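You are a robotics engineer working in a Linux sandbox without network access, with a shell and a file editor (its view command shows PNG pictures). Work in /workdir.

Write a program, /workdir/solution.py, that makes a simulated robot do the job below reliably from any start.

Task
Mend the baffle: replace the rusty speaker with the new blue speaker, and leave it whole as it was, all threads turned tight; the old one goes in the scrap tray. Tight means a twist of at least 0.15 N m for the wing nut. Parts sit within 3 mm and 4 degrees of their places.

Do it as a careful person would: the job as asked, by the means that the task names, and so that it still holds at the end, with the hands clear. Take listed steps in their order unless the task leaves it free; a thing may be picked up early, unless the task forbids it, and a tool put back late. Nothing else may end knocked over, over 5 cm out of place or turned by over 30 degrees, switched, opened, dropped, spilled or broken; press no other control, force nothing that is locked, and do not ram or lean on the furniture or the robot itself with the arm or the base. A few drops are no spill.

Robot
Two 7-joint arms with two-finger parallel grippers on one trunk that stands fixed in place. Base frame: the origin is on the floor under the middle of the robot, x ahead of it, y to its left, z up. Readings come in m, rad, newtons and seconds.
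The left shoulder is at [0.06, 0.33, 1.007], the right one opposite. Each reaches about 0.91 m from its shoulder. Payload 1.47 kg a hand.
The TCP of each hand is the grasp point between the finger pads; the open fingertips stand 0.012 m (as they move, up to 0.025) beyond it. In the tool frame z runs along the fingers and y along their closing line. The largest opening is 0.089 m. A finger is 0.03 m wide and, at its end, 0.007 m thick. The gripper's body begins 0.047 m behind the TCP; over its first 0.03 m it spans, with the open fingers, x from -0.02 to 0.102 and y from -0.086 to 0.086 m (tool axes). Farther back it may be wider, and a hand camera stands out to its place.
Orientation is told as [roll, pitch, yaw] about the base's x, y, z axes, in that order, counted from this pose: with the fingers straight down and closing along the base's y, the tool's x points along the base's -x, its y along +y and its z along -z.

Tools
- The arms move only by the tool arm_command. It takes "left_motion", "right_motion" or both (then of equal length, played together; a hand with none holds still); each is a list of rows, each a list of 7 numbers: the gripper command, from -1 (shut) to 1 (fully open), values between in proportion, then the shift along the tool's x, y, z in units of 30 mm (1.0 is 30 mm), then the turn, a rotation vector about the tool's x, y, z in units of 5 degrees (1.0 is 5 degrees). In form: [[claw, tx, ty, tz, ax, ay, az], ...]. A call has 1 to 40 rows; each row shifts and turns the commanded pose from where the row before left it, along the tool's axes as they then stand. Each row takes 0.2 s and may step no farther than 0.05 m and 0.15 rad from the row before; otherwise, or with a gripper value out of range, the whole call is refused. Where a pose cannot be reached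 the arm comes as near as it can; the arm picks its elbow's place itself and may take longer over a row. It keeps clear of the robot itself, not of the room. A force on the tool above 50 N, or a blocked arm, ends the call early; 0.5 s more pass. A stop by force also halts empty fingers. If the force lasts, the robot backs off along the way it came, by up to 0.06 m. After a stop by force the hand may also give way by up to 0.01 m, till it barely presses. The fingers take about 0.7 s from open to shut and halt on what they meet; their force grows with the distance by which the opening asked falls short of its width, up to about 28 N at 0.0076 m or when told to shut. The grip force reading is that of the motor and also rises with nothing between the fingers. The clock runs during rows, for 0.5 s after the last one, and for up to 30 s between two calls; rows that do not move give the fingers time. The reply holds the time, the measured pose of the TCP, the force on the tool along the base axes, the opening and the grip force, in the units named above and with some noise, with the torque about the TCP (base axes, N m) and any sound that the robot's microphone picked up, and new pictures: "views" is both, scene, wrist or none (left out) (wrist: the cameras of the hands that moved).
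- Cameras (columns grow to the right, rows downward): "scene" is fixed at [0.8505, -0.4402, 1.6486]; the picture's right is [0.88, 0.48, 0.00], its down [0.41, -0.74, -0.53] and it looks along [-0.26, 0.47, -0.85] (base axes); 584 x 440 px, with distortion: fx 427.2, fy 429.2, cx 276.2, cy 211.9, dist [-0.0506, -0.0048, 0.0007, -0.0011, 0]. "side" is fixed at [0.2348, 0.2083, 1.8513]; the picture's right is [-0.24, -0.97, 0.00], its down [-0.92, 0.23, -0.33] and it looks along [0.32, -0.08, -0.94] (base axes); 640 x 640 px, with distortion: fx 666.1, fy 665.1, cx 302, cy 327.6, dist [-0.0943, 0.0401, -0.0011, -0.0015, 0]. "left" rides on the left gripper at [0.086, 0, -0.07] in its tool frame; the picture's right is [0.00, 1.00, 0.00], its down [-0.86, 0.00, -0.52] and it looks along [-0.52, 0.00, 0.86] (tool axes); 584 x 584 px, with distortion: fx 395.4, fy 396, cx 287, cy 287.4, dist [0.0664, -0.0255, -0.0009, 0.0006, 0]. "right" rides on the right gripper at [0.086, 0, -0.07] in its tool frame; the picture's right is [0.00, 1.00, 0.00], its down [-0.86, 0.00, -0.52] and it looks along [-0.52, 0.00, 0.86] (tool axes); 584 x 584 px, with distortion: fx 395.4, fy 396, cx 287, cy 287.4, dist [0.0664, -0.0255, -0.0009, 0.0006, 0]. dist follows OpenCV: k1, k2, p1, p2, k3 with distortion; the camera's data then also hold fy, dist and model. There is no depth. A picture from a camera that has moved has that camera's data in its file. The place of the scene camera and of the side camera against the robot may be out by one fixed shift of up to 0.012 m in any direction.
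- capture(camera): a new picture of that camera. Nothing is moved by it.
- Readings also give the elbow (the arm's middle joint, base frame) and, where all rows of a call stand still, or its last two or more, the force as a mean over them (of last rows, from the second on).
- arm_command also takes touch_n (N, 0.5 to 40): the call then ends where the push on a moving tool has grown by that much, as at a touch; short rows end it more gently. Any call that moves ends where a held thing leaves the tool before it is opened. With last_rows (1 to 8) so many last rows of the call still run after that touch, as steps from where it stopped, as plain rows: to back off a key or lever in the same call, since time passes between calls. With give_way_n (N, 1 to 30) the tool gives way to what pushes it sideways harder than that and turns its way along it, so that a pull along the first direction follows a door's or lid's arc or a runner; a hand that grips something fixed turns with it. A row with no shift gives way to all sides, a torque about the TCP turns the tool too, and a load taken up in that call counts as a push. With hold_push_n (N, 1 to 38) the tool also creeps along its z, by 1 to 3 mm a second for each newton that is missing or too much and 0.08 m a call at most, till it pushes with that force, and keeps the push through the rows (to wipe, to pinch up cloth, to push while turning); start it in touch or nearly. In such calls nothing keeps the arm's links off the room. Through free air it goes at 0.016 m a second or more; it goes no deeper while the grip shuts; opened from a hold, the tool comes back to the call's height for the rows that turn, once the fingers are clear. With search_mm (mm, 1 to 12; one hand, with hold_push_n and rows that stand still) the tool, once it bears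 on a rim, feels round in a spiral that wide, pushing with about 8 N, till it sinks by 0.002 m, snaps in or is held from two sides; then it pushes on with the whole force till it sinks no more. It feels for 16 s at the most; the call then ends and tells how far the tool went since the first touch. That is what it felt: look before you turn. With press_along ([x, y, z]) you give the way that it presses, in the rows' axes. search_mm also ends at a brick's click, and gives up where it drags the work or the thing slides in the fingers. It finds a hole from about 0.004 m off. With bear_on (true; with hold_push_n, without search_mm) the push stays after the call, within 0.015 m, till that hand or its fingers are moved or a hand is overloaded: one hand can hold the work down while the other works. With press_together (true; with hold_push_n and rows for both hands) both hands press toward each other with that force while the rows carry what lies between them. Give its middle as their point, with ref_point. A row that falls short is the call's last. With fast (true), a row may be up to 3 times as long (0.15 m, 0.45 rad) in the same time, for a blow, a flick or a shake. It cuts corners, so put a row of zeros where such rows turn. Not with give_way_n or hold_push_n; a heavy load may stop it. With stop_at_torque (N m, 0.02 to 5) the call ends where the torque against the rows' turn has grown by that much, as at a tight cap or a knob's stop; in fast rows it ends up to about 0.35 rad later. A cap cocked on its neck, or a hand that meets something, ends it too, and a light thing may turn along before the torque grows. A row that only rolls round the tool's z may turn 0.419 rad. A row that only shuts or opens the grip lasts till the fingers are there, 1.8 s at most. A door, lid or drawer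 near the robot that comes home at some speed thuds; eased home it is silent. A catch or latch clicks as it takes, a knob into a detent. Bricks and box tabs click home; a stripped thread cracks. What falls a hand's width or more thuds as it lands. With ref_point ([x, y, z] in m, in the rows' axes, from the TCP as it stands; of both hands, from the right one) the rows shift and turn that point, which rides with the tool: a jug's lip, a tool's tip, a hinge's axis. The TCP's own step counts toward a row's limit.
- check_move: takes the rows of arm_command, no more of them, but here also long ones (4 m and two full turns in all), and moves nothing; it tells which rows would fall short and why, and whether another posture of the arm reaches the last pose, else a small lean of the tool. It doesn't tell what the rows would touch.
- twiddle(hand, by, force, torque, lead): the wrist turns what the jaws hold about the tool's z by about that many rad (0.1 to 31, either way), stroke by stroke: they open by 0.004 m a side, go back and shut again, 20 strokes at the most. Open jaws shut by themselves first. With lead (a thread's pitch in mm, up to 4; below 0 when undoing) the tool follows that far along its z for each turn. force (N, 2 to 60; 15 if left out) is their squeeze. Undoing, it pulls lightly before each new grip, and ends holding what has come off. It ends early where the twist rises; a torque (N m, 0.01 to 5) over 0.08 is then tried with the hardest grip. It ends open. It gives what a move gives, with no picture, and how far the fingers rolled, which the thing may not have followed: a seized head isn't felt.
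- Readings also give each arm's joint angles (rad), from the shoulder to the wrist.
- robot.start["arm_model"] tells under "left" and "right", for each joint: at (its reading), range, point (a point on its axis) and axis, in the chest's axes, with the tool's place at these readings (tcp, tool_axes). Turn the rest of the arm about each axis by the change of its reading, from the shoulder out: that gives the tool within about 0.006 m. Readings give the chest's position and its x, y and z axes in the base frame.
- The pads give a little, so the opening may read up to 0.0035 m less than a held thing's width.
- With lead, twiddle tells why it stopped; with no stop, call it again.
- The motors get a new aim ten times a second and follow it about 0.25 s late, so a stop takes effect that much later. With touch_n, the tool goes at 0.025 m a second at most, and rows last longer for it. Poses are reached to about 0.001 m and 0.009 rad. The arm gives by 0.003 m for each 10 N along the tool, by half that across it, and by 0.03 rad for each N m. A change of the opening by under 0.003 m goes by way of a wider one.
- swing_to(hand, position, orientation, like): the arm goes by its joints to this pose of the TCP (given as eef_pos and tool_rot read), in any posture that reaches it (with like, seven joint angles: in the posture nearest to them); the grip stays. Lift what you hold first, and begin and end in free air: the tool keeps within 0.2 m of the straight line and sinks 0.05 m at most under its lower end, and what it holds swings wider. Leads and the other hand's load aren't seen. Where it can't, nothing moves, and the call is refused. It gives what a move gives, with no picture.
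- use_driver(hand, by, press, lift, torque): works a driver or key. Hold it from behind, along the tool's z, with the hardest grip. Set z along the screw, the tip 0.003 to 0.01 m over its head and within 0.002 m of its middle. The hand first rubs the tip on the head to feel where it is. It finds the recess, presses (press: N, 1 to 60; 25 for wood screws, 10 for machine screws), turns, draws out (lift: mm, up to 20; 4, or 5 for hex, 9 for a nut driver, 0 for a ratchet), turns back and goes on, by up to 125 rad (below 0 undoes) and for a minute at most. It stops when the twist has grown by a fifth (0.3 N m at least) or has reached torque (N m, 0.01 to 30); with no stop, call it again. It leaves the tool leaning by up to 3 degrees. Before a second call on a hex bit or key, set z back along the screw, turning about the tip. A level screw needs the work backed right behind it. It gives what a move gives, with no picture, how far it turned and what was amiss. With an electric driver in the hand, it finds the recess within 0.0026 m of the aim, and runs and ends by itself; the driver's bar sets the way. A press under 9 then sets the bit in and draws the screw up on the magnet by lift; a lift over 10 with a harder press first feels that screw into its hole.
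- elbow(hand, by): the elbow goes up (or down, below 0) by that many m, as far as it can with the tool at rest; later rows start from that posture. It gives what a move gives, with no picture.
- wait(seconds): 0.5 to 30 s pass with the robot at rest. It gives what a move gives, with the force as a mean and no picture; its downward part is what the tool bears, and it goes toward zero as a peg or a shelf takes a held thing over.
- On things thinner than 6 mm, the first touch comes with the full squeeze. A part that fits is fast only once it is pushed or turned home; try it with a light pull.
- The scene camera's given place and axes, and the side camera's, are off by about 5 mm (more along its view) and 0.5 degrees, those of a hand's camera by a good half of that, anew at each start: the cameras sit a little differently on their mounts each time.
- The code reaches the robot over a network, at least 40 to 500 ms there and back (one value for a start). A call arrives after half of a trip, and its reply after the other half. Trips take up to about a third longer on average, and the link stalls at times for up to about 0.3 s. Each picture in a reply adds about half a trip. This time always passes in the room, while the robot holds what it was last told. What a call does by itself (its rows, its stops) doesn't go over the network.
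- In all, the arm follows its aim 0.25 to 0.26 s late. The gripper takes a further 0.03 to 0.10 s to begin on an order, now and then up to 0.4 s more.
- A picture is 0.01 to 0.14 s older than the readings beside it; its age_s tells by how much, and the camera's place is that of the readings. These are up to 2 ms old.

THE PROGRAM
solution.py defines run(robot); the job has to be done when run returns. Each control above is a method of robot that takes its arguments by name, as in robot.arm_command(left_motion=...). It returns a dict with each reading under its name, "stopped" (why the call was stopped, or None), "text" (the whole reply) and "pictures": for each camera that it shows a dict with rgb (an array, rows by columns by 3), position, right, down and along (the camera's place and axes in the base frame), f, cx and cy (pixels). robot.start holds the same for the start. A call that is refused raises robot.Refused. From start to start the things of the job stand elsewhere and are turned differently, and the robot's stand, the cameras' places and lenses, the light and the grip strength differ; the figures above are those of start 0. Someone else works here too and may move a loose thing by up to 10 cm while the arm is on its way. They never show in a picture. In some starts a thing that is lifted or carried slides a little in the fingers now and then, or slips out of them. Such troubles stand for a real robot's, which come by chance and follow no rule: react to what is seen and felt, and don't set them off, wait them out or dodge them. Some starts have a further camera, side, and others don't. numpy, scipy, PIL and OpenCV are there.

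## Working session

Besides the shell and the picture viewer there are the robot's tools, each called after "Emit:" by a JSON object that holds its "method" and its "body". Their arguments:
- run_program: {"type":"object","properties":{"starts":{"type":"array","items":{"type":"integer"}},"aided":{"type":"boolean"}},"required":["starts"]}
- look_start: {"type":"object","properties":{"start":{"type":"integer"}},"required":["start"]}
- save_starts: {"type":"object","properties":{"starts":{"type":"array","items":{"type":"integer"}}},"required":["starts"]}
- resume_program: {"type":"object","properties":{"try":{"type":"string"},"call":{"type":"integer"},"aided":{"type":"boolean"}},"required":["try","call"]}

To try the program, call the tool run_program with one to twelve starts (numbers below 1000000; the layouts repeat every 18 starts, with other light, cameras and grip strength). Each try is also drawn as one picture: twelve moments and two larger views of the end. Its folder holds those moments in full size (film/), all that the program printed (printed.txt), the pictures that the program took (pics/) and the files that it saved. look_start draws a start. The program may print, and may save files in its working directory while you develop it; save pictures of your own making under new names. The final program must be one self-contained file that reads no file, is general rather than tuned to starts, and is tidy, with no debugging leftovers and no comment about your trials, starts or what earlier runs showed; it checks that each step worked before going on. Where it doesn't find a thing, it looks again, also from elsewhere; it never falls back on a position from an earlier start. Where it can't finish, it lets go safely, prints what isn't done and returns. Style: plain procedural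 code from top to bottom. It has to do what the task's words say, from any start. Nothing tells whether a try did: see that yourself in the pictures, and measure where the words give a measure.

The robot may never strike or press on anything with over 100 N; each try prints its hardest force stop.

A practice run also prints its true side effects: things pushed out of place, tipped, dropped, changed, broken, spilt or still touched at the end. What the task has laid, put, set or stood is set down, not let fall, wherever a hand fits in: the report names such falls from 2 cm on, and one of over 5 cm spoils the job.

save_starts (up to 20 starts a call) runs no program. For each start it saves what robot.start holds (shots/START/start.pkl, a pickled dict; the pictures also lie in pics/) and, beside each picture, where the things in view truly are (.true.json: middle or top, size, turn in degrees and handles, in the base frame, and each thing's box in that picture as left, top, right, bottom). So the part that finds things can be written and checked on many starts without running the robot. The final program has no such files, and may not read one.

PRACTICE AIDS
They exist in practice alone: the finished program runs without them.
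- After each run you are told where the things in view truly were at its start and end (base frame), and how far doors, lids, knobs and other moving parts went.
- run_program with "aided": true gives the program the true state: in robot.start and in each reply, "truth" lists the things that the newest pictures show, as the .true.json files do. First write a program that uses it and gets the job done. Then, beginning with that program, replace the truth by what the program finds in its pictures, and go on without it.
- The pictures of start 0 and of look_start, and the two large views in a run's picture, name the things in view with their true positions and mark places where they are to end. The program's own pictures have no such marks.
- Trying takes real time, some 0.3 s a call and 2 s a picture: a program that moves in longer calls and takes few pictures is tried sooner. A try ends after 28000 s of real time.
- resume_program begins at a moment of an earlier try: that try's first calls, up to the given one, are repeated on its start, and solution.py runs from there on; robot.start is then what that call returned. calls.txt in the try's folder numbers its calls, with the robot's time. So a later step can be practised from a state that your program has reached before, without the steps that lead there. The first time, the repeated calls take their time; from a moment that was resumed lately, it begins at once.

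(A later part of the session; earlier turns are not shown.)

```bash
cd /workdir; ls; ls dev; wc -l dev/p*.py; cat build.py; cat dev/p0_head.py
```

```text
body.py
build.py
dev
dev_009
lib0.py
lint.py
mont.py
pics
runs
shots
solution.py
start0
summ.py
cal.py
col.py
data.py
nz.py
p0_head.py
p1_see.py
p2_move.py
p3_job.py
rect.py
rv.py
see.py
t1.py
t2.py
t3.py
t4.py
t5.py
t6.py
x_torque.py
  117 dev/p0_head.py
  335 dev/p1_see.py
  335 dev/p2_move.py
  488 dev/p3_job.py
 1275 total
import sys
s=''.join(open('/workdir/dev/'+f).read() for f in ('p0_head.py','p1_see.py','p2_move.py','p3_job.py'))
if 'final' in sys.argv:
    import re
    s=''.join(l for l in s.splitlines(True) if '#DEV' not in l)
    s=re.sub(r'\n{4,}','\n\n\n',s)
for a in sys.argv[1:]:
    if a.endswith('.py'): s+='\n'+open(a).read()
compile(s,'solution.py','exec')
open('/workdir/solution.py','w').write(s);print(len(s.splitlines()),'lines')
"""Mend the baffle: swap the rusty speaker for the blue one and clamp it down again.

A pose is a 4 x 4 matrix in the base frame. A part's origin is the middle of its underside.
"""
import cv2
import pickle  #DEV
import numpy as np
from scipy.spatial.transform import Rotation

# Heights over the underside of the board, and sizes of the parts (m).
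RECESS_FLOOR = 0.024
WOOD_TOP = 0.030
RING_SEAT = 0.032
NUT_SEAT, NUT_FREE = 0.035, 0.040
STUD_TOP = 0.049
STUD_SPACING = 0.0693
WOOD_HALF, BOARD_HALF = 0.1246, 0.137
SPEAKER_RADIUS = 0.0825
SPEAKER_HEIGHT = 0.081
LABEL_RADIUS = 0.0221
RING_INNER, RING_OUTER, RING_THICK = 0.073, 0.0868, 0.003
TAB_RADIUS = 0.0855
TRAY_HALF = 0.1105
TRAY_FLOOR = 0.004
PITCH = 0.0008

# The arms: largest opening, wrist behind the TCP, farthest wrist from the shoulder, largest turn of the wrist.
WIDEST, WRIST, REACH, TURN_LIMIT = 0.089, 0.247, 0.702, 2.85
SIDES = {'left': 1, 'right': -1}

# Heights over the table: of the TCP of an empty hand, and of the underside of each thing, on their way.
CLEAR_HEIGHT = 0.145
CARRY_HEIGHTS = {'board': 0.0, 'speaker': 0.06, 'ring': 0.125, 'nut': 0.055}
# Heights of the TCP over the underside of a part for each grip, and the openings that mean it is held.
MAGNET_GRIP, TAB_GRIP, HUB_GRIP, WING_GRIP = 0.075, 0.032, 0.026, 0.033
GRIP_WIDTHS = {'board': (0.046, 0.058), 'speaker': (0.046, 0.058), 'ring': (0.0015, 0.008), 'nut': (0.0095, 0.0135)}
# Openings: loosely on a nut's wings, clear of its hub or of a tab, clear of turning wings.
SLOT, NARROW, WING_CLEAR = 0.008, 0.022, 0.036
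STROKE = np.pi / 2 + 0.15
SNUG, TIGHT, PROOF = 0.1, 0.28, 0.22
PARKING = np.array([0.047, 0.104])

UP = np.array([0.0, 0.0, 1.0])
DOWN = np.diag([1.0, -1.0, -1.0, 1.0])
CORNERS = ((-1, -1), (1, 1), (-1, 1), (1, -1))

world = {}  # the robot, its latest readings, the table's height and other facts of the run
seen = {}  # the pose in which each part was last seen
mount = {}  # how each hand's camera sits off its given place
aim, jaws = {}, {}  # the pose and the opening that each hand was last told
load = {}  # what a hand holds: its name, its pose in the tool's frame, where the tool gripped it, how high it is carried


class Setback(Exception):
    """Something did not go as planned."""


# ---------------------------------------------------------------- geometry

def pose_of(place=(0, 0, 0), yaw=0.0, lean=(0, 0, 0)):
    pose = np.eye(4)
    pose[:3, :3] = (Rotation.from_rotvec([0, 0, yaw]) * Rotation.from_rotvec(lean)).as_matrix()
    pose[:3, 3] = place
    return pose


def at(pose, points):
    return np.asarray(points, float) @ pose[:3, :3].T + pose[:3, 3]


def yaw_of(pose):
    return np.arctan2(pose[1, 0] - pose[0, 1], pose[0, 0] + pose[1, 1])


def tilt_of(pose):
    return np.arccos(np.clip(pose[2, 2], -1, 1))


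def wrap(angle, period=2 * np.pi):
    return (angle + period / 2) % period - period / 2


def apart(a, b):
    return np.hypot(a[0] - b[0], a[1] - b[1])


def raised(pose, by):
    return pose_of(UP * by) @ pose


def nudged(pose, step):
    return pose @ pose_of(step[:3], lean=step[3:6])


def rotvec_of(pose):
    return Rotation.from_matrix(pose[:3, :3]).as_rotvec()


def between(pose, other):
    """The other pose in the frame of the first."""
    return np.linalg.inv(pose) @ other


def squared_up(pose, yaw):
    """The pose of a part that looks alike from four sides, counted from the side nearest to that yaw."""
    return pose @ pose_of(yaw=np.pi / 2 * np.round(wrap(yaw - yaw_of(pose)) / (np.pi / 2)))


def log(*words):  #DEV
    world['log'] = world.get('log') or open('log.txt', 'w'); world['log'].write('%5.0f ' % world['reading']['time'] + ' '.join(str(w) for w in words) + '\n')  #DEV
    world['log'].flush()  #DEV
def desc(p):  #DEV
    return 'None' if p is None else '(%.1f %.1f %.1f y%.1f t%.1f)' % (*(p[:3, 3] * 1000), np.degrees(yaw_of(p)), np.degrees(tilt_of(p)))  #DEV
def true(view, name, near=None):  #DEV
    name = {'board': 'baffle board', 'tray': 'scrap tray', 'ring': 'clamp ring'}.get(name, name)  #DEV
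    things = [t for t in view.get('truth', []) if t['name'] == name and (near is None or apart(t['centre'], near) < 0.03)]  #DEV
    return '[#%d' % view.get('number', -1) + ''.join(' true %.0f %.0f foot %.0f y%s t%s' % (t['centre'][0] * 1000, t['centre'][1] * 1000, t['foot_top_z'][0] * 1000, t['yaw'], t['tilt']) for t in things) + ']'  #DEV
```

```bash
cd /workdir; cat dev/p1_see.py
```

```text
# ---------------------------------------------------------------- pictures

def make_view(name, picture, reading):
    """A picture with its camera's data and a mask of the pixels that no finger hides."""
    view = dict(picture, name=name, image=picture['rgb'].astype(np.float32), error=mount.get(name, np.zeros(6)))
    view['free'] = np.ones(view['image'].shape[:2], np.float32)
    if name + '_opening' in reading:
        gap = reading[name + '_opening'] / 2
        tip = finger_length(2 * gap) + 0.002
        sections = ((tip, gap + 0.009), (-0.02, gap + 0.024), (-0.04, gap + 0.06))
        for side in (-1, 1):
            for piece in (sections[:2], sections[1:]):
                corners = [[x, side * y, z] for z, outer in piece for x in (-0.017, 0.017) for y in (gap - 0.001, outer)]
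                pixels = project(view, at(tool_pose(name, reading), corners))
                cv2.fillConvexPoly(view['free'], cv2.convexHull(pixels.astype(np.int32)), 0)
    return view


def finger_length(opening):
    return np.interp(opening, [0.03, 0.06, 0.089], [0.0245, 0.021, 0.012])


def tool_pose(hand, reading):
    pose = pose_of(reading[hand + '_eef_pos'])
    pose[:3, :3] = Rotation.from_euler('xyz', reading[hand + '_tool_rot']).as_matrix() @ np.diag([-1.0, 1.0, -1.0])
    return pose


def camera_of(view, error=None):
    error = view['error'] if error is None else error
    axes = np.array([view['right'], view['down'], view['along']])
    return view['position'] + error[:3] @ axes, Rotation.from_rotvec(error[3:]).as_matrix() @ axes


def project(view, points, error=None):
    place, axes = camera_of(view, error)
    local = (points - place) @ axes.T
    x, y = np.moveaxis(np.clip(local[..., :2] / np.maximum(local[..., 2:], 1e-6), -1.3, 1.3), -1, 0)
    k1, k2, p1, p2, k3 = view.get('dist', np.zeros(5))
    r2 = x * x + y * y
    gain = 1 + r2 * (k1 + r2 * (k2 + r2 * k3))
    column = view['f'] * (x * gain + 2 * p1 * x * y + p2 * (r2 + 2 * x * x)) + view['cx']
    row = view.get('fy', view['f']) * (y * gain + p1 * (r2 + 2 * y * y) + 2 * p2 * x * y) + view['cy']
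    return np.stack([column, row], -1)


def sample(image, pixels):
    return cv2.remap(image, pixels.astype(np.float32), None, cv2.INTER_LINEAR)


# Hue (degrees) and saturation of each surface.
COLOURS = {'wood': (25, 46, 0.3, 0.64), 'yellow': (35, 56, 0.45, 1), 'blue': (203, 235, 0.35, 1),
           'rust': (5, 28, 0.42, 1), 'mat': (110, 180, 0.14, 0.6), 'tan': (30, 58, 0.22, 0.62)}
# Mixes of red, green and blue that fall off at the edge of each surface.
MIXES = {'frame': (0, -1, 1), 'tray': (1, 0, -0.8), 'blue flange': (-0.3, -0.7, 1), 'blue label': (1, 0.3, -0.8),
         'rust flange': (0.72, -1, 0.1), 'rust label': (-0.66, 1, 0)}


def layer(view, kind):
    """One number for each pixel: how much it looks like that kind of surface."""
    if kind not in view:
        image = cv2.GaussianBlur(view['image'], (0, 0), 0.7)
        hue, saturation, value = cv2.split(cv2.cvtColor(image / 255, cv2.COLOR_RGB2HSV))
        if kind in COLOURS:
            low, high, pale, rich = COLOURS[kind]
            shade = (hue >= low) & (hue <= high) & (saturation >= pale) & (saturation <= rich)
        elif kind in MIXES:
            shade = image @ np.array(MIXES[kind], np.float32)
        elif kind == 'pale':
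            shade = (saturation < 0.24) & (value > 0.33)
        elif kind == 'steel':
            shade = 1.5 * image.min(2) - 0.5 * image.max(2)
        else:
            shade = (1 - (image[..., 2] + 2) / (image[..., 1] + 2)) * (hue > 27) * (hue < 70)
        view[kind] = shade.astype(np.float32)
    return view[kind]


# ---------------------------------------------------------------- coarse search on level planes

def grid(half, cell):
    steps = np.arange(-round(half / cell), round(half / cell) + 1) * cell
    return np.meshgrid(steps, steps)


def from_above(views, kind, middle, half, z, cell):
    """Maps of a level plane: the share of the views that show that surface, and whether any view sees it."""
    x, y = grid(half, cell)
    points = np.stack([x + middle[0], y + middle[1], np.full_like(x, z)], -1)
    total, count = np.zeros(x.shape, np.float32), np.zeros(x.shape, np.float32)
    for view in views:
        pixels = project(view, points)
        free = sample(view['free'], pixels)
        total += free * sample(layer(view, kind), pixels)
        count += free
    return total / np.maximum(count, 1e-3), np.minimum(count, 1)


def search(views, zones, middle, half, heights, period=None, cell=0.004):
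    """Poses near the middle at which every zone of a part shows its surface, the best one first.

    A zone is (kind of surface, height over the part's origin, wanted or not, test of x and y).
    """
    x, y = grid(0.2, cell)
    found = []
    for z in heights:
        maps = {zone[:2]: None for zone in zones}
        for kind, height in maps:
            maps[kind, height] = from_above(views, kind, middle, half + 0.2, z + height, cell)
        for yaw in np.arange(-period / 2, period / 2, np.radians(5)) if period else [0.0]:
            score = 1.0
            for kind, height, wanted, test in zones:
                patch = test(x * np.cos(yaw) + y * np.sin(yaw), y * np.cos(yaw) - x * np.sin(yaw)).astype(np.float32)
                share, seen = maps[kind, height]
                hits = cv2.matchTemplate(seen * (share if wanted else 1 - share), patch, cv2.TM_CCORR)
                area = cv2.matchTemplate(seen, patch, cv2.TM_CCORR)
                score = score * np.maximum(hits, 0) / (0.8 * area + 0.2 * patch.sum())
            for _ in range(3):
                row, column = np.unravel_index(score.argmax(), score.shape)
                offset = (np.array([column, row]) - score.shape[0] // 2) * cell
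                found.append((score[row, column], pose_of([*(offset + middle[:2]), z], yaw)))
                cv2.circle(score, (int(column), int(row)), int(0.08 / cell), 0, -1)
    return sorted(found, key=lambda entry: -entry[0])


def round_band(inner, outer):
    return lambda x, y: (np.hypot(x, y) >= inner) & (np.hypot(x, y) <= outer)


def square_band(inner, outer, hole=0.0):
    return lambda x, y: (np.maximum(abs(x), abs(y)) >= inner) & (np.maximum(abs(x), abs(y)) <= outer) & (np.hypot(x, y) >= hole)


def lug_patches(x, y):
    return np.hypot(abs(x) - STUD_SPACING, abs(y) - STUD_SPACING) <= 0.01


ZONES = {
    'board': [('wood', WOOD_TOP, True, square_band(0, 0.122, 0.092)), ('wood', WOOD_TOP, False, square_band(0.127, 0.145)),
              ('wood', WOOD_TOP, False, round_band(0, 0.06))],
    'tray': [('yellow', 0.02, True, square_band(0, 0.108)), ('yellow', 0.02, False, square_band(0.115, 0.14))],
    'blue speaker': [('blue', 0.008, True, round_band(0.068, 0.082)), ('blue', 0.008, False, round_band(0.086, 0.1)),
                     ('blue', 0.04, True, round_band(0, 0.045)), ('pale', SPEAKER_HEIGHT, True, round_band(0, LABEL_RADIUS)),
                     ('pale', SPEAKER_HEIGHT, False, round_band(0.023, 0.032))],
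    'rusty speaker': [('rust', 0.04, True, round_band(0.025, 0.075)), ('tan', SPEAKER_HEIGHT, True, round_band(0, LABEL_RADIUS)),
                      ('tan', SPEAKER_HEIGHT, False, round_band(0.023, 0.032))],
    'ring': [('pale', RING_THICK, True, round_band(RING_INNER, RING_OUTER)), ('pale', RING_THICK, True, lug_patches),
             ('pale', RING_THICK, False, round_band(0.055, 0.07))]}


# ---------------------------------------------------------------- fine fit to a part's edges

def arc(radius, low, high, facing=1, angles=np.radians(np.arange(0, 360, 4)), middle=(0, 0)):
    """Edge points: x, y, the way their wall faces, and the heights of its foot and its top."""
    way = np.c_[np.cos(angles), np.sin(angles)]
    return np.c_[middle + radius * way, facing * way, np.tile([low, high], (len(way), 1))]


def line(start, end, facing, low, high, count):
    return np.c_[np.linspace(start, end, count), np.tile([*facing, low, high], (count, 1))]


def four_times(*edges):
    turns = [np.eye(2), np.array([[0, 1], [-1, 0]]), -np.eye(2), np.array([[0, -1], [1, 0]])]
    return np.concatenate([np.c_[edge[:, :2] @ turn, edge[:, 2:4] @ turn, edge[:, 4:]] for edge in edges for turn in turns])


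def ring_edges():
    lug, across = np.array([STUD_SPACING, STUD_SPACING]), np.array([1, -1]) / np.sqrt(2)
    flanks = [line(lug + 0.01 * side, 0.91 * lug + 0.01 * side, side, np.nan, RING_THICK, 6) for side in (across, -across)]
    return four_times(arc(RING_INNER, np.nan, RING_THICK, -1, np.radians(np.arange(2, 90, 2))),
                      arc(RING_OUTER, np.nan, RING_THICK, 1, np.radians(np.r_[13:37:2, 54:78:2])),
                      arc(0.01, np.nan, RING_THICK, 1, np.radians(np.arange(-45, 136, 12)), lug), *flanks)


def speaker_edges(colour):
    return [(colour + ' flange', arc(SPEAKER_RADIUS, np.nan, 0.008)),
            (colour + ' label', arc(LABEL_RADIUS, SPEAKER_HEIGHT, SPEAKER_HEIGHT))]


EDGES = {
    'board': [('frame', four_times(line([WOOD_HALF, -0.115], [WOOD_HALF, 0.115], [-1, 0], WOOD_TOP, WOOD_TOP + 0.002, 47)))],
    'tray': [('tray', four_times(line([TRAY_HALF, -0.09], [TRAY_HALF, 0.09], [1, 0], np.nan, 0.029, 30)))],
    'blue speaker': speaker_edges('blue'), 'rusty speaker': speaker_edges('rust'), 'ring': [('steel', ring_edges())]}

# How far a shift along x, y, z and a turn about them may go in a fit.
FLAT = [0.02, 0.02, 0, 0, 0, 0.1]
ROUND = [0.02, 0.02, 0.01, 0.1, 0.1, 0]
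FREE = [0.02, 0.02, 0.01, 0.1, 0.1, 0.1]
IN_PLANE = np.array([1, 1, 0, 0, 0, 1])
MOUNT_SPREAD = [0.003] * 3 + [0.005] * 3
# For each part: the turn after which it looks the same, the heights at which it may lie, its spread, the agreement needed.
SIGHT = {'board': (np.pi / 2, [0], FLAT, 0.55), 'tray': (np.pi / 2, [0], FLAT, 0.45),
         'blue speaker': (None, [0, 0.012, 0.024, 0.036], ROUND, 0.65),
         'rusty speaker': (None, [0, 0.012, 0.024, 0.036], ROUND, 0.58),
         'ring': (np.pi / 2, [0, 0.016, 0.032, 0.048], FREE, 0.6)}


def trace(view, kind, edge, pose, reach):
    """Finds a part's edge points in a picture, within so many pixels of where the pose puts them."""
    eye = at(np.linalg.inv(pose), camera_of(view)[0])
    wall_shows = ((eye[:2] - edge[:, :2]) * edge[:, 2:4]).sum(1) > 0.002
    points = np.c_[edge[:, :2], np.where(wall_shows, edge[:, 4], edge[:, 5])]
    known = np.isfinite(points[:, 2])
    points, out = points[known], np.c_[edge[known, 2:4], np.zeros(known.sum())]
    pixels = project(view, at(pose, points))
    along = project(view, at(pose, points + 1e-4 * np.cross(UP, out))) - pixels
    normal = np.c_[along[:, 1], -along[:, 0]] / (np.linalg.norm(along, axis=1, keepdims=True) + 1e-12)
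    normal *= np.sign(((project(view, at(pose, points + 1e-4 * out)) - pixels) * normal).sum(1, keepdims=True))
    steps = np.arange(-reach - 2, reach + 2.1, 0.5)
    lines = pixels[:, None] + steps[:, None] * normal[:, None]
    profile = sample(layer(view, kind), lines)
    fall = profile[:, :-4] - profile[:, 4:]
    best = fall[:, 2:-2].argmax(1) + 2
    before, peak, after = (fall[np.arange(len(best)), best + k] for k in (-1, 0, 1))
    shift = steps[best + 2] + 0.25 * (before - after) / np.minimum(before - 2 * peak + after, -1e-6)
    in_sight = sample(view['free'], lines).min(1) > 0.99
    good = in_sight & (peak >= np.maximum(before, after)) & (peak > max(3, 0.15 * np.percentile(peak * in_sight, 90)))
    return points[good], (pixels + shift[:, None] * normal)[good], normal[good], in_sight.sum()


def fit(views, name, guess, spread, reaches=(14, 7, 3, 3)):
    """The pose that lays a part's edges on those in the pictures, and the share of edge points that agree.

    The spread says how far the pose may be from the guess. A camera's place on its mount is fitted too till it is known.
    """
    camera = views[0]['name']
    spread = np.r_[spread, np.zeros(6) if camera in mount else MOUNT_SPREAD]
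    assumed = np.r_[np.zeros(6), mount.get(camera, np.zeros(6))]
    values, loose = assumed.copy(), np.flatnonzero(spread)
    for reach in reaches:
        for view in views:
            view['error'] = values[6:]
        traces = [(view, *trace(view, kind, edge, nudged(guess, values), reach)) for view in views for kind, edge in EDGES[name]]

        def misfit(trial):
            pose = nudged(guess, trial)
            return np.concatenate([((project(view, at(pose, points), trial[6:]) - pixels) * normal).sum(1)
                                   for view, points, pixels, normal, _ in traces])

        for _ in range(4):
            miss = misfit(values)
            slopes = np.stack([(misfit(values + 1e-6 * np.eye(12)[k]) - miss) / 1e-6 for k in loose], 1)
            weighted = slopes.T / (1 + (5 * miss / reach) ** 2)
            values[loose] -= np.linalg.solve(weighted @ slopes + np.diag(spread[loose] ** -2.0),
                                             weighted @ miss + (values - assumed)[loose] / spread[loose] ** 2)
    return nudged(guess, values), (abs(misfit(values)) < 1).sum() / max(sum(entry[4] for entry in traces), 40)


def label_print(views, speaker):
    """The print on a speaker's label, unrolled about its middle, one column for each degree."""
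    radius, angle = np.meshgrid(np.arange(0.004, 0.0195, 0.0005), np.radians(np.arange(360)), indexing='ij')
    points = at(speaker, np.stack([radius * np.cos(angle), radius * np.sin(angle), 0 * angle + SPEAKER_HEIGHT], -1))
    ink = sum(np.log(sample(view['image'][..., 1], project(view, points)) + 5) for view in views)
    ink = cv2.GaussianBlur(ink, (0, 0), 1.5)
    ink -= ink.mean(1, keepdims=True)
    return ink / (np.linalg.norm(ink) + 1e-9)


def label_turn(ink, pattern):
    """How far one label's print is turned against another's, and how well they then agree."""
    match = np.fft.irfft(np.fft.rfft(ink) * np.conj(np.fft.rfft(pattern))).sum(0)
    return wrap(np.radians(match.argmax())), match.max()


# ---------------------------------------------------------------- wing nuts, by their outline

def cylinder(radius, low, high):
    return np.array([[radius * np.cos(a), radius * np.sin(a), z] for a in np.arange(16) * np.pi / 8 for z in (low, high)])


WING = np.array([[x, y, z] for x, z in ((5, 2.5), (9, 6), (12.8, 10.5), (12.5, 13), (11, 14), (8.5, 14), (4.7, 7.5))
                 for y in (-1.25, 1.25)]) / 1000
NUT_PIECES = [cylinder(0.0059, 0, 0.0065), WING, WING * [-1, 1, 1]]


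def brass(view):
    if 'brass' not in view:
        depth = layer(view, 'depth of yellow')
        on_wood = depth[(layer(view, 'wood') > 0) & (depth > 0)]
        level = np.clip(np.median(on_wood), 0.24, 0.48) if on_wood.size > 2000 else 0.36
        view['brass'] = np.clip((depth - level - 0.07) / 0.14, 0, 1).astype(np.float32)
    return view['brass']


def nut_overlap(view, nut, stud_top=None):
    """The share that the outline of a nut at that pose has in common with the brass around it."""
    outlines = [project(view, at(nut, piece)) for piece in NUT_PIECES]
    if stud_top is not None:
        outlines.append(project(view, stud_top + cylinder(0.0023, min(nut[2, 3] + 0.0065 - stud_top[2], 0), 0)))
    middle = at(nut, [0, 0, 0.007])
    half = int(0.02 * view['f'] / max(np.linalg.norm(middle - view['position']), 0.08))
    corner = np.round(project(view, middle)).astype(int) - half
    seen = cv2.getRectSubPix(brass(view), (2 * half + 1, 2 * half + 1), tuple(float(c + half) for c in corner))
    drawn = np.zeros((4 * len(seen), 4 * len(seen)), np.uint8)
    for k, outline in enumerate(outlines):
        hull = cv2.convexHull(np.round((4 * (outline - corner) + 1.5) * 16).astype(np.int32))
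        cv2.fillConvexPoly(drawn, hull, 255 if k < len(NUT_PIECES) else 0, shift=4)
    drawn = cv2.resize(drawn, seen.shape, interpolation=cv2.INTER_AREA) / 255
    both = (drawn * seen).sum()
    return both / (drawn.sum() + seen.sum() - both + 1e-6)


def fit_nut(views, guesses, ways, stud_top=None):
    """Shifts each guess along the given ways, and turns it, till it covers the brass best."""
    def overlap(nut):
        return np.mean([nut_overlap(view, nut, stud_top) for view in views])

    def climb(nut, steps):
        best = overlap(nut)
        for step in steps:
            for _ in range(8):
                trials = [pose_of(sign * step * way) @ nut for way in ways for sign in (-1, 1)]
                trials += [pose_of(nut[:3, 3], sign * step * 100) @ pose_of(-nut[:3, 3]) @ nut for sign in (-1, 1)]
                scores = [overlap(trial) for trial in trials]
                if max(scores) <= best:
                    break
                best, nut = max(scores), trials[np.argmax(scores)]
        return nut, best

    rough = sorted((climb(guess, (0.003, 0.0015)) for guess in guesses), key=lambda entry: -entry[1])
    return max((climb(nut, (0.0008, 0.0004, 0.0002)) for nut, _ in rough[:3]), key=lambda entry: entry[1])


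def brass_spots(view, middle, half, z):
    """Where bits of brass of about a nut's size show on a level plane."""
    brass(view)
    cell = 0.001
    share, seen = from_above([view], 'brass', middle, half, z, cell)
    mask = cv2.morphologyEx((share * seen > 0.5).astype(np.uint8), cv2.MORPH_CLOSE, np.ones((5, 5), np.uint8))
    _, _, boxes, centres = cv2.connectedComponentsWithStats(mask)
    return [np.array([*(centre * cell - half + middle[:2]), z]) for box, centre in zip(boxes[1:], centres[1:])
            if 60 < box[4] < 500 and max(box[2], box[3]) < 45]
```

```bash
cd /workdir; cat dev/p2_move.py
```

```text
# ---------------------------------------------------------------- moving the arms

def shoulder(hand):
    return np.array(world['reading']['chest position']) + [0.06, 0.33 * SIDES[hand], 0]


def bearing(hand, place):
    way = place - shoulder(hand)
    return np.arctan2(way[1], way[0])


def pointing(hand, place, turn=0.0, lean=0.0):
    """A tool pose with the fingers down and leaning away from the shoulder; at turn 0 the camera is on the far side."""
    return pose_of(place, bearing(hand, place), (0, -lean, 0)) @ pose_of(yaw=turn) @ DOWN


def turn_of(hand, pose):
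    return wrap(yaw_of(pose @ DOWN) - bearing(hand, pose[:3, 3]))


def backed(pose, by):
    return pose @ pose_of(-UP * by)


def stretch(hand, pose):
    return np.linalg.norm(at(pose, -UP * WRIST) - shoulder(hand))


def least_lean(hand, place, back=0.0):
    """How far the tool has to lean to reach a place, or a pose that far back from it."""
    leans = np.arange(0, 0.9, 0.02)
    return next((lean for lean in leans if stretch(hand, backed(pointing(hand, place, 0, lean), back)) <= REACH), leans[-1])


def over_table(place, height):
    return np.array([place[0], place[1], world['table'] + height])


def tool(hand):
    return tool_pose(hand, world['reading'])


def play(hand, waypoints, **options):
    """Runs the tool through (opening, pose) waypoints and returns why it was stopped, or None."""
    stopped = None
    while waypoints and not stopped:
        rows = []
        for opening, pose in waypoints[:40]:
            step = between(aim[hand], pose)
            rows.append(np.r_[2 * opening / WIDEST - 1, step[:3, 3] / 0.03, rotvec_of(step) / np.radians(5)].tolist())
            aim[hand], jaws[hand] = pose, opening
        waypoints = waypoints[40:]
        world['reading'] = world['robot'].arm_command(**{hand + '_motion': rows}, **options)
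        stopped = world['reading']['stopped']
        miss = between(aim[hand], tool(hand))
        trust = 1.0 if stopped or 'hold_push_n' in options else 0.35
        r = world['reading']; world['calls'] = world.get('calls', 0) + 1  #DEV
        log('    .', world['calls'], hand[0], len(rows), desc(tool(hand) @ DOWN), 'miss', ((tool(hand) - aim[hand])[:3, 3] * 1000).round(1), 'F', r[hand + '_wrist_force'], 'T', r[hand + '_ft_torque'], 'op %.1f gf %.0f' % (r[hand + '_opening'] * 1000, r[hand + '_grasp_force']), 'j7 %.2f' % r[hand + '_joint angles'][6], *[l[:110] for l in r['text'].split('\n') if not l.startswith(('left_', 'right_', 'chest', 'time', 'left joints allow', 'right joints allow'))])  #DEV
        aim[hand] = nudged(aim[hand], trust * np.r_[miss[:3, 3], rotvec_of(miss)])
    return stopped


def route(hand, goal, step):
    """Poses on a straight line to the goal; the wrist turns the way that keeps it off its stops."""
    ends = []
    for pose in (aim[hand], goal):
        heading = bearing(hand, pose[:3, 3]) + turn_of(hand, pose)
        ends.append(np.r_[pose[:3, 3], heading, rotvec_of(pose_of(yaw=-heading) @ pose @ DOWN)])
    change = ends[1] - ends[0]
    count = int(max(np.linalg.norm(change[:3]), abs(change[3]) / 8 + np.linalg.norm(change[4:]) / 3) / step) + 1
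    return [pose_of(row[:3], row[3], row[4:]) @ DOWN for row in np.linspace(*ends, count + 1)[1:]]


def move(hand, goal, step=0.018, opening=None, **options):
    opening = jaws[hand] if opening is None else opening
    return play(hand, [(opening, pose) for pose in route(hand, goal, step) + [goal]], fast=step > 0.018, **options)


def shift(hand, by, step=0.018, **options):
    offsets = np.linspace(np.zeros(3), by, int(np.linalg.norm(by) / step) + 2)[1:]
    return play(hand, [(jaws[hand], pose_of(offset) @ aim[hand]) for offset in [*offsets, by]], **options)


def grip(hand, opening):
    play(hand, [(opening, aim[hand])])


def ease(hand, goal, touch=5):
    """Moves slowly through a space that ought to be free."""
    if move(hand, goal, step=0.005, touch_n=touch):
        raise Setback('something is in the way of the %s hand' % hand)


def rise(hand):
    """Takes the hand up till its fingertips are clear of every part."""
    gap = world['table'] + CLEAR_HEIGHT - aim[hand][2, 3]
    if gap > 0.003:
        shift(hand, UP * gap)


def travel(hand, goal, opening):
    """Takes the empty hand up over the parts, across, and down to the goal."""
    gap = world['table'] + CLEAR_HEIGHT - goal[2, 3]
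    if apart(aim[hand][:3, 3], goal[:3, 3]) > 0.005 or gap <= 0:
        rise(hand)
        if move(hand, raised(goal, max(gap, 0)), 0.04, opening):
            raise Setback('the %s arm is blocked' % hand)
    else:
        move(hand, raised(goal, max(aim[hand][2, 3] - goal[2, 3], 0)), 0.04, opening)
    if aim[hand][2, 3] > goal[2, 3] + 0.003:
        ease(hand, goal)


def rest_pose(hand):
    return pointing(hand, shoulder(hand) + [0.31, 0.11 * SIDES[hand], 0.06])


def unfold(hand):
    """Brings an arm to rest in the posture from which its wrist can turn freely both ways."""
    goal = rest_pose(hand)
    shift(hand, goal[:3, 3] - aim[hand][:3, 3], step=0.04)
    posture = [-SIDES[hand] * bearing(hand, goal[:3, 3]), -0.5, 0, 2.3, 0, 1.35, 0]
    angles = Rotation.from_matrix(goal[:3, :3] @ np.diag([-1.0, 1.0, -1.0])).as_euler('xyz')
    world['reading'] = world['robot'].swing_to(hand=hand, position=goal[:3, 3].tolist(), orientation=angles.tolist(), like=posture)
    aim[hand] = tool(hand)
    world['calls'] += 1; log('unfold', hand, world['reading'][hand + '_joint angles'], world['reading']['stopped'])  #DEV


def rest(hand):
    travel(hand, rest_pose(hand), WIDEST)


# ---------------------------------------------------------------- looking for parts

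def snap(camera):
    if camera in SIDES:
        world['reading'] = world['robot'].wait(seconds=0.5)
        world['calls'] += 1  #DEV
    reply = world['robot'].capture(camera=camera)
    view = make_view(camera, reply['pictures'][camera], world['reading'])
    world['calls'] += 1; view['number'] = world['calls']; view['truth'] = reply.get('truth', [])  #DEV
    pickle.dump((camera, dict(reply['pictures'][camera], rgb=cv2.imencode('.png', reply['pictures'][camera]['rgb'])[1]), {k: v for k, v in world['reading'].items() if k != 'pictures'}, view['truth'], dict(mount), dict(seen), dict(aim), dict(jaws), dict(load), {k: v for k, v in world.items() if k not in ('robot', 'log', 'reading')}), open('v%04d.pkl' % view['number'], 'wb'))  #DEV
    return view


def look(hand, place, back=0.2, turn=0.0):
    """A picture from that far above a place, with the other arm out of the way."""
    for other in SIDES:
        if other != hand and apart(aim[other][:3, 3], rest_pose(other)[:3, 3]) > 0.02:
            rest(other)
    place = at(pointing(hand, place, turn), [0.03, 0, 0])
    travel(hand, backed(pointing(hand, place, turn, least_lean(hand, place, back)), back), WIDEST)
    return snap(hand)


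def fixed_views():
    return [snap(camera) for camera in world['fixed cameras']]


def likely_poses(views, name, middle, half, cell=0.004):
    """Up to three different poses at which a part may lie."""
    period, levels, _, _ = SIGHT[name]
    poses = []
    for _, pose in search(views, ZONES[name], middle, half, world['table'] + np.array(levels), period, cell):
        on_board = name == 'tray' and apart(pose[:3, 3], seen['board'][:3, 3]) < 0.2
        if not on_board and all(apart(pose[:3, 3], other[:3, 3]) > 0.03 for other in poses):
            poses.append(pose)
    return poses[:3]


def confirm(view, name, guess, ways=1):
    """The exact pose of a part that is about as guessed, or None."""
    _, _, spread, enough = SIGHT[name]
    for reaches in ((14, 7, 3, 3), (40, 25, 14, 7, 3, 3)):
        pose, agree = fit([view], name, guess, np.multiply(spread, ways), reaches)
        log('  fit', name, desc(pose), 'agree %.2f' % agree, 'from', desc(guess), true(view, name))  #DEV
        if agree >= enough:
            return pose
    return None


def laid_flat(view, name, pose):
    """A part that is level and at one of its usual heights is measured again at just that height."""
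    _, levels, spread, _ = SIGHT[name]
    for level in levels:
        if abs(pose[2, 3] - world['table'] - level) < 0.002 and tilt_of(pose) < 0.02:
            return fit([view], name, pose_of(over_table(pose[:3, 3], level), yaw_of(pose)), spread * IN_PLANE, (5, 3))[0]
    return pose


def spot(view, name, near):
    """The pose of a part that shows near that place in a picture, or None."""
    last = [seen[name]] if apart(seen[name][:3, 3], near) < 0.01 else []
    for guess in last + likely_poses([view], name, near, 0.16):
        pose = confirm(view, name, guess)
        if pose is not None:
            pose = laid_flat(view, name, pose)
            return squared_up(pose, yaw_of(seen[name])) if SIGHT[name][0] else pose
    return None


def table_wide(views, name):
    return likely_poses(views, name, shoulder('left') + [0.54, -0.18, 0], 0.7, 0.006)


def places_to_try(hand, name):
    """Where to look for a part, with the distance and the wrist's turn: first where it was, then all over the table."""
    yield seen[name][:3, 3], 0.2, 0.0
    yield seen[name][:3, 3], 0.3, 1.2
    sweep = [look(hand, over_table(shoulder(hand) + [0.52, y, 0], 0), 0.34) for y in (0.3, 0, -0.3)]
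    rest(hand)
    for pose in table_wide(sweep + fixed_views(), name):
        if apart(pose[:3, 3], shoulder(hand)) < 1:
            yield pose[:3, 3], 0.3, 0.0


def find(hand, name):
    """The pose of a part as the hand's camera sees it from close above."""
    for place, back, turn in places_to_try(hand, name):
        world['view'] = look(hand, place, back, turn)
        pose = spot(world['view'], name, place)
        if pose is not None and (back > 0.2 or apart(pose[:3, 3], place) > 0.03):
            world['view'] = look(hand, pose[:3, 3])
            pose = spot(world['view'], name, pose[:3, 3])
        if pose is not None:
            seen[name] = pose
            return pose
    raise Setback('the %s is nowhere to be seen' % name)


# ---------------------------------------------------------------- holding parts

def kind_of(name):
    return name.split()[-1]


def held(hand):
    return tool(hand) @ load[hand]['hold']


def tool_for(hand, goal):
    """The pose of the tool that puts what it holds at the goal."""
    return goal @ np.linalg.inv(load[hand]['hold'])


def check_hold(hand):
    name, reading = load[hand]['name'], world['reading']
    low, high = GRIP_WIDTHS[kind_of(name)]
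    if not low < reading[hand + '_opening'] < high or reading[hand + '_grasp_force'] < 6:
        raise Setback('the %s is not in the fingers' % name)


def take_hold(hand, name, part):
    grip(hand, 0)
    load[hand] = {'name': name, 'hold': between(tool(hand), part), 'origin': tool(hand),
                  'height': world['table'] + CARRY_HEIGHTS[kind_of(name)]}
    check_hold(hand)


def release(hand, opening):
    seen[load[hand]['name']] = held(hand)
    del load[hand]
    grip(hand, opening)


def pick_up(hand, name, grasp, opening):
    """Grips a part with the tool at that pose, which follows the part if a last look shows it a little elsewhere."""
    travel(hand, backed(grasp, 0.055), opening)
    part = confirm(snap(hand), name, seen[name], IN_PLANE)
    if part is None:
        raise Setback('the %s is no longer where it was' % name)
    ease(hand, part @ between(seen[name], grasp))
    take_hold(hand, name, part)


def lift(hand, pull):
    """Lifts what the hand holds clear of the other parts, gently at first; it must come up with no more than that pull."""
    gap = max(load[hand]['height'] - held(hand)[2, 3], 0.012)
    stuck = shift(hand, UP * min(gap, 0.025), step=0.002, touch_n=pull)
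    check_hold(hand)
    if stuck:
        raise Setback('the %s is stuck' % load[hand]['name'])
    if gap > 0.027:
        shift(hand, UP * (gap - 0.025), step=0.012)
        check_hold(hand)


def measure_hold(hand):
    """Looks at the part in the hand, which may have slid in the fingers, and returns its pose."""
    world['view'] = snap(hand)
    part = confirm(world['view'], load[hand]['name'], held(hand))
    if part is None:
        raise Setback('the %s has shifted in the fingers' % load[hand]['name'])
    log('  hold changed by', (between(held(hand), part)[:3, 3] * 1000).round(1), np.degrees(rotvec_of(between(held(hand), part))).round(1))  #DEV
    load[hand]['hold'] = between(tool(hand), part)
    return part


def carry(hand, goal):
    """Takes the lifted part over the goal."""
    stopped = move(hand, tool_for(hand, raised(goal, load[hand]['height'] - goal[2, 3])))
    check_hold(hand)
    if stopped:
        raise Setback('the %s met something on its way' % load[hand]['name'])


def lower(hand, goal, touch, gap=0.008):
    """Lowers the part in the hand till it bears, the last gap slowly, and returns how far above the goal it then is."""
    if not move(hand, tool_for(hand, raised(goal, gap)), step=0.004, touch_n=touch):
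        shift(hand, -UP * (gap + 0.006), step=0.0012, touch_n=touch)
    check_hold(hand)
    return held(hand)[2, 3] - goal[2, 3]


def feel_in(hand, goal, push, width):
    """Feels round for the opening that the part has just missed, and returns how far above the goal it then is."""
    play(hand, [(0, aim[hand])] * 3, hold_push_n=push, search_mm=width, press_along=(-UP @ aim[hand][:3, :3]).tolist())
    check_hold(hand)
    return held(hand)[2, 3] - goal[2, 3]


def back_off(hand):
    """Frees a hand after a setback; what it still holds goes back where it came from."""
    if hand in load and world['reading'][hand + '_opening'] > 0.0012:
        origin = load[hand]['origin']
        if apart(origin[:3, 3], aim[hand][:3, 3]) > 0.01:
            shift(hand, UP * max(load[hand]['height'] - held(hand)[2, 3], 0), step=0.005, touch_n=15)
            move(hand, raised(origin, max(aim[hand][2, 3] - origin[2, 3], 0)))
        if aim[hand][2, 3] > origin[2, 3] + 0.001:
            move(hand, raised(origin, -0.004), step=0.003, touch_n=4)
    if hand in load:
        release(hand, min(world['reading'][hand + '_opening'] + 0.018, WIDEST))
    rise(hand)
```

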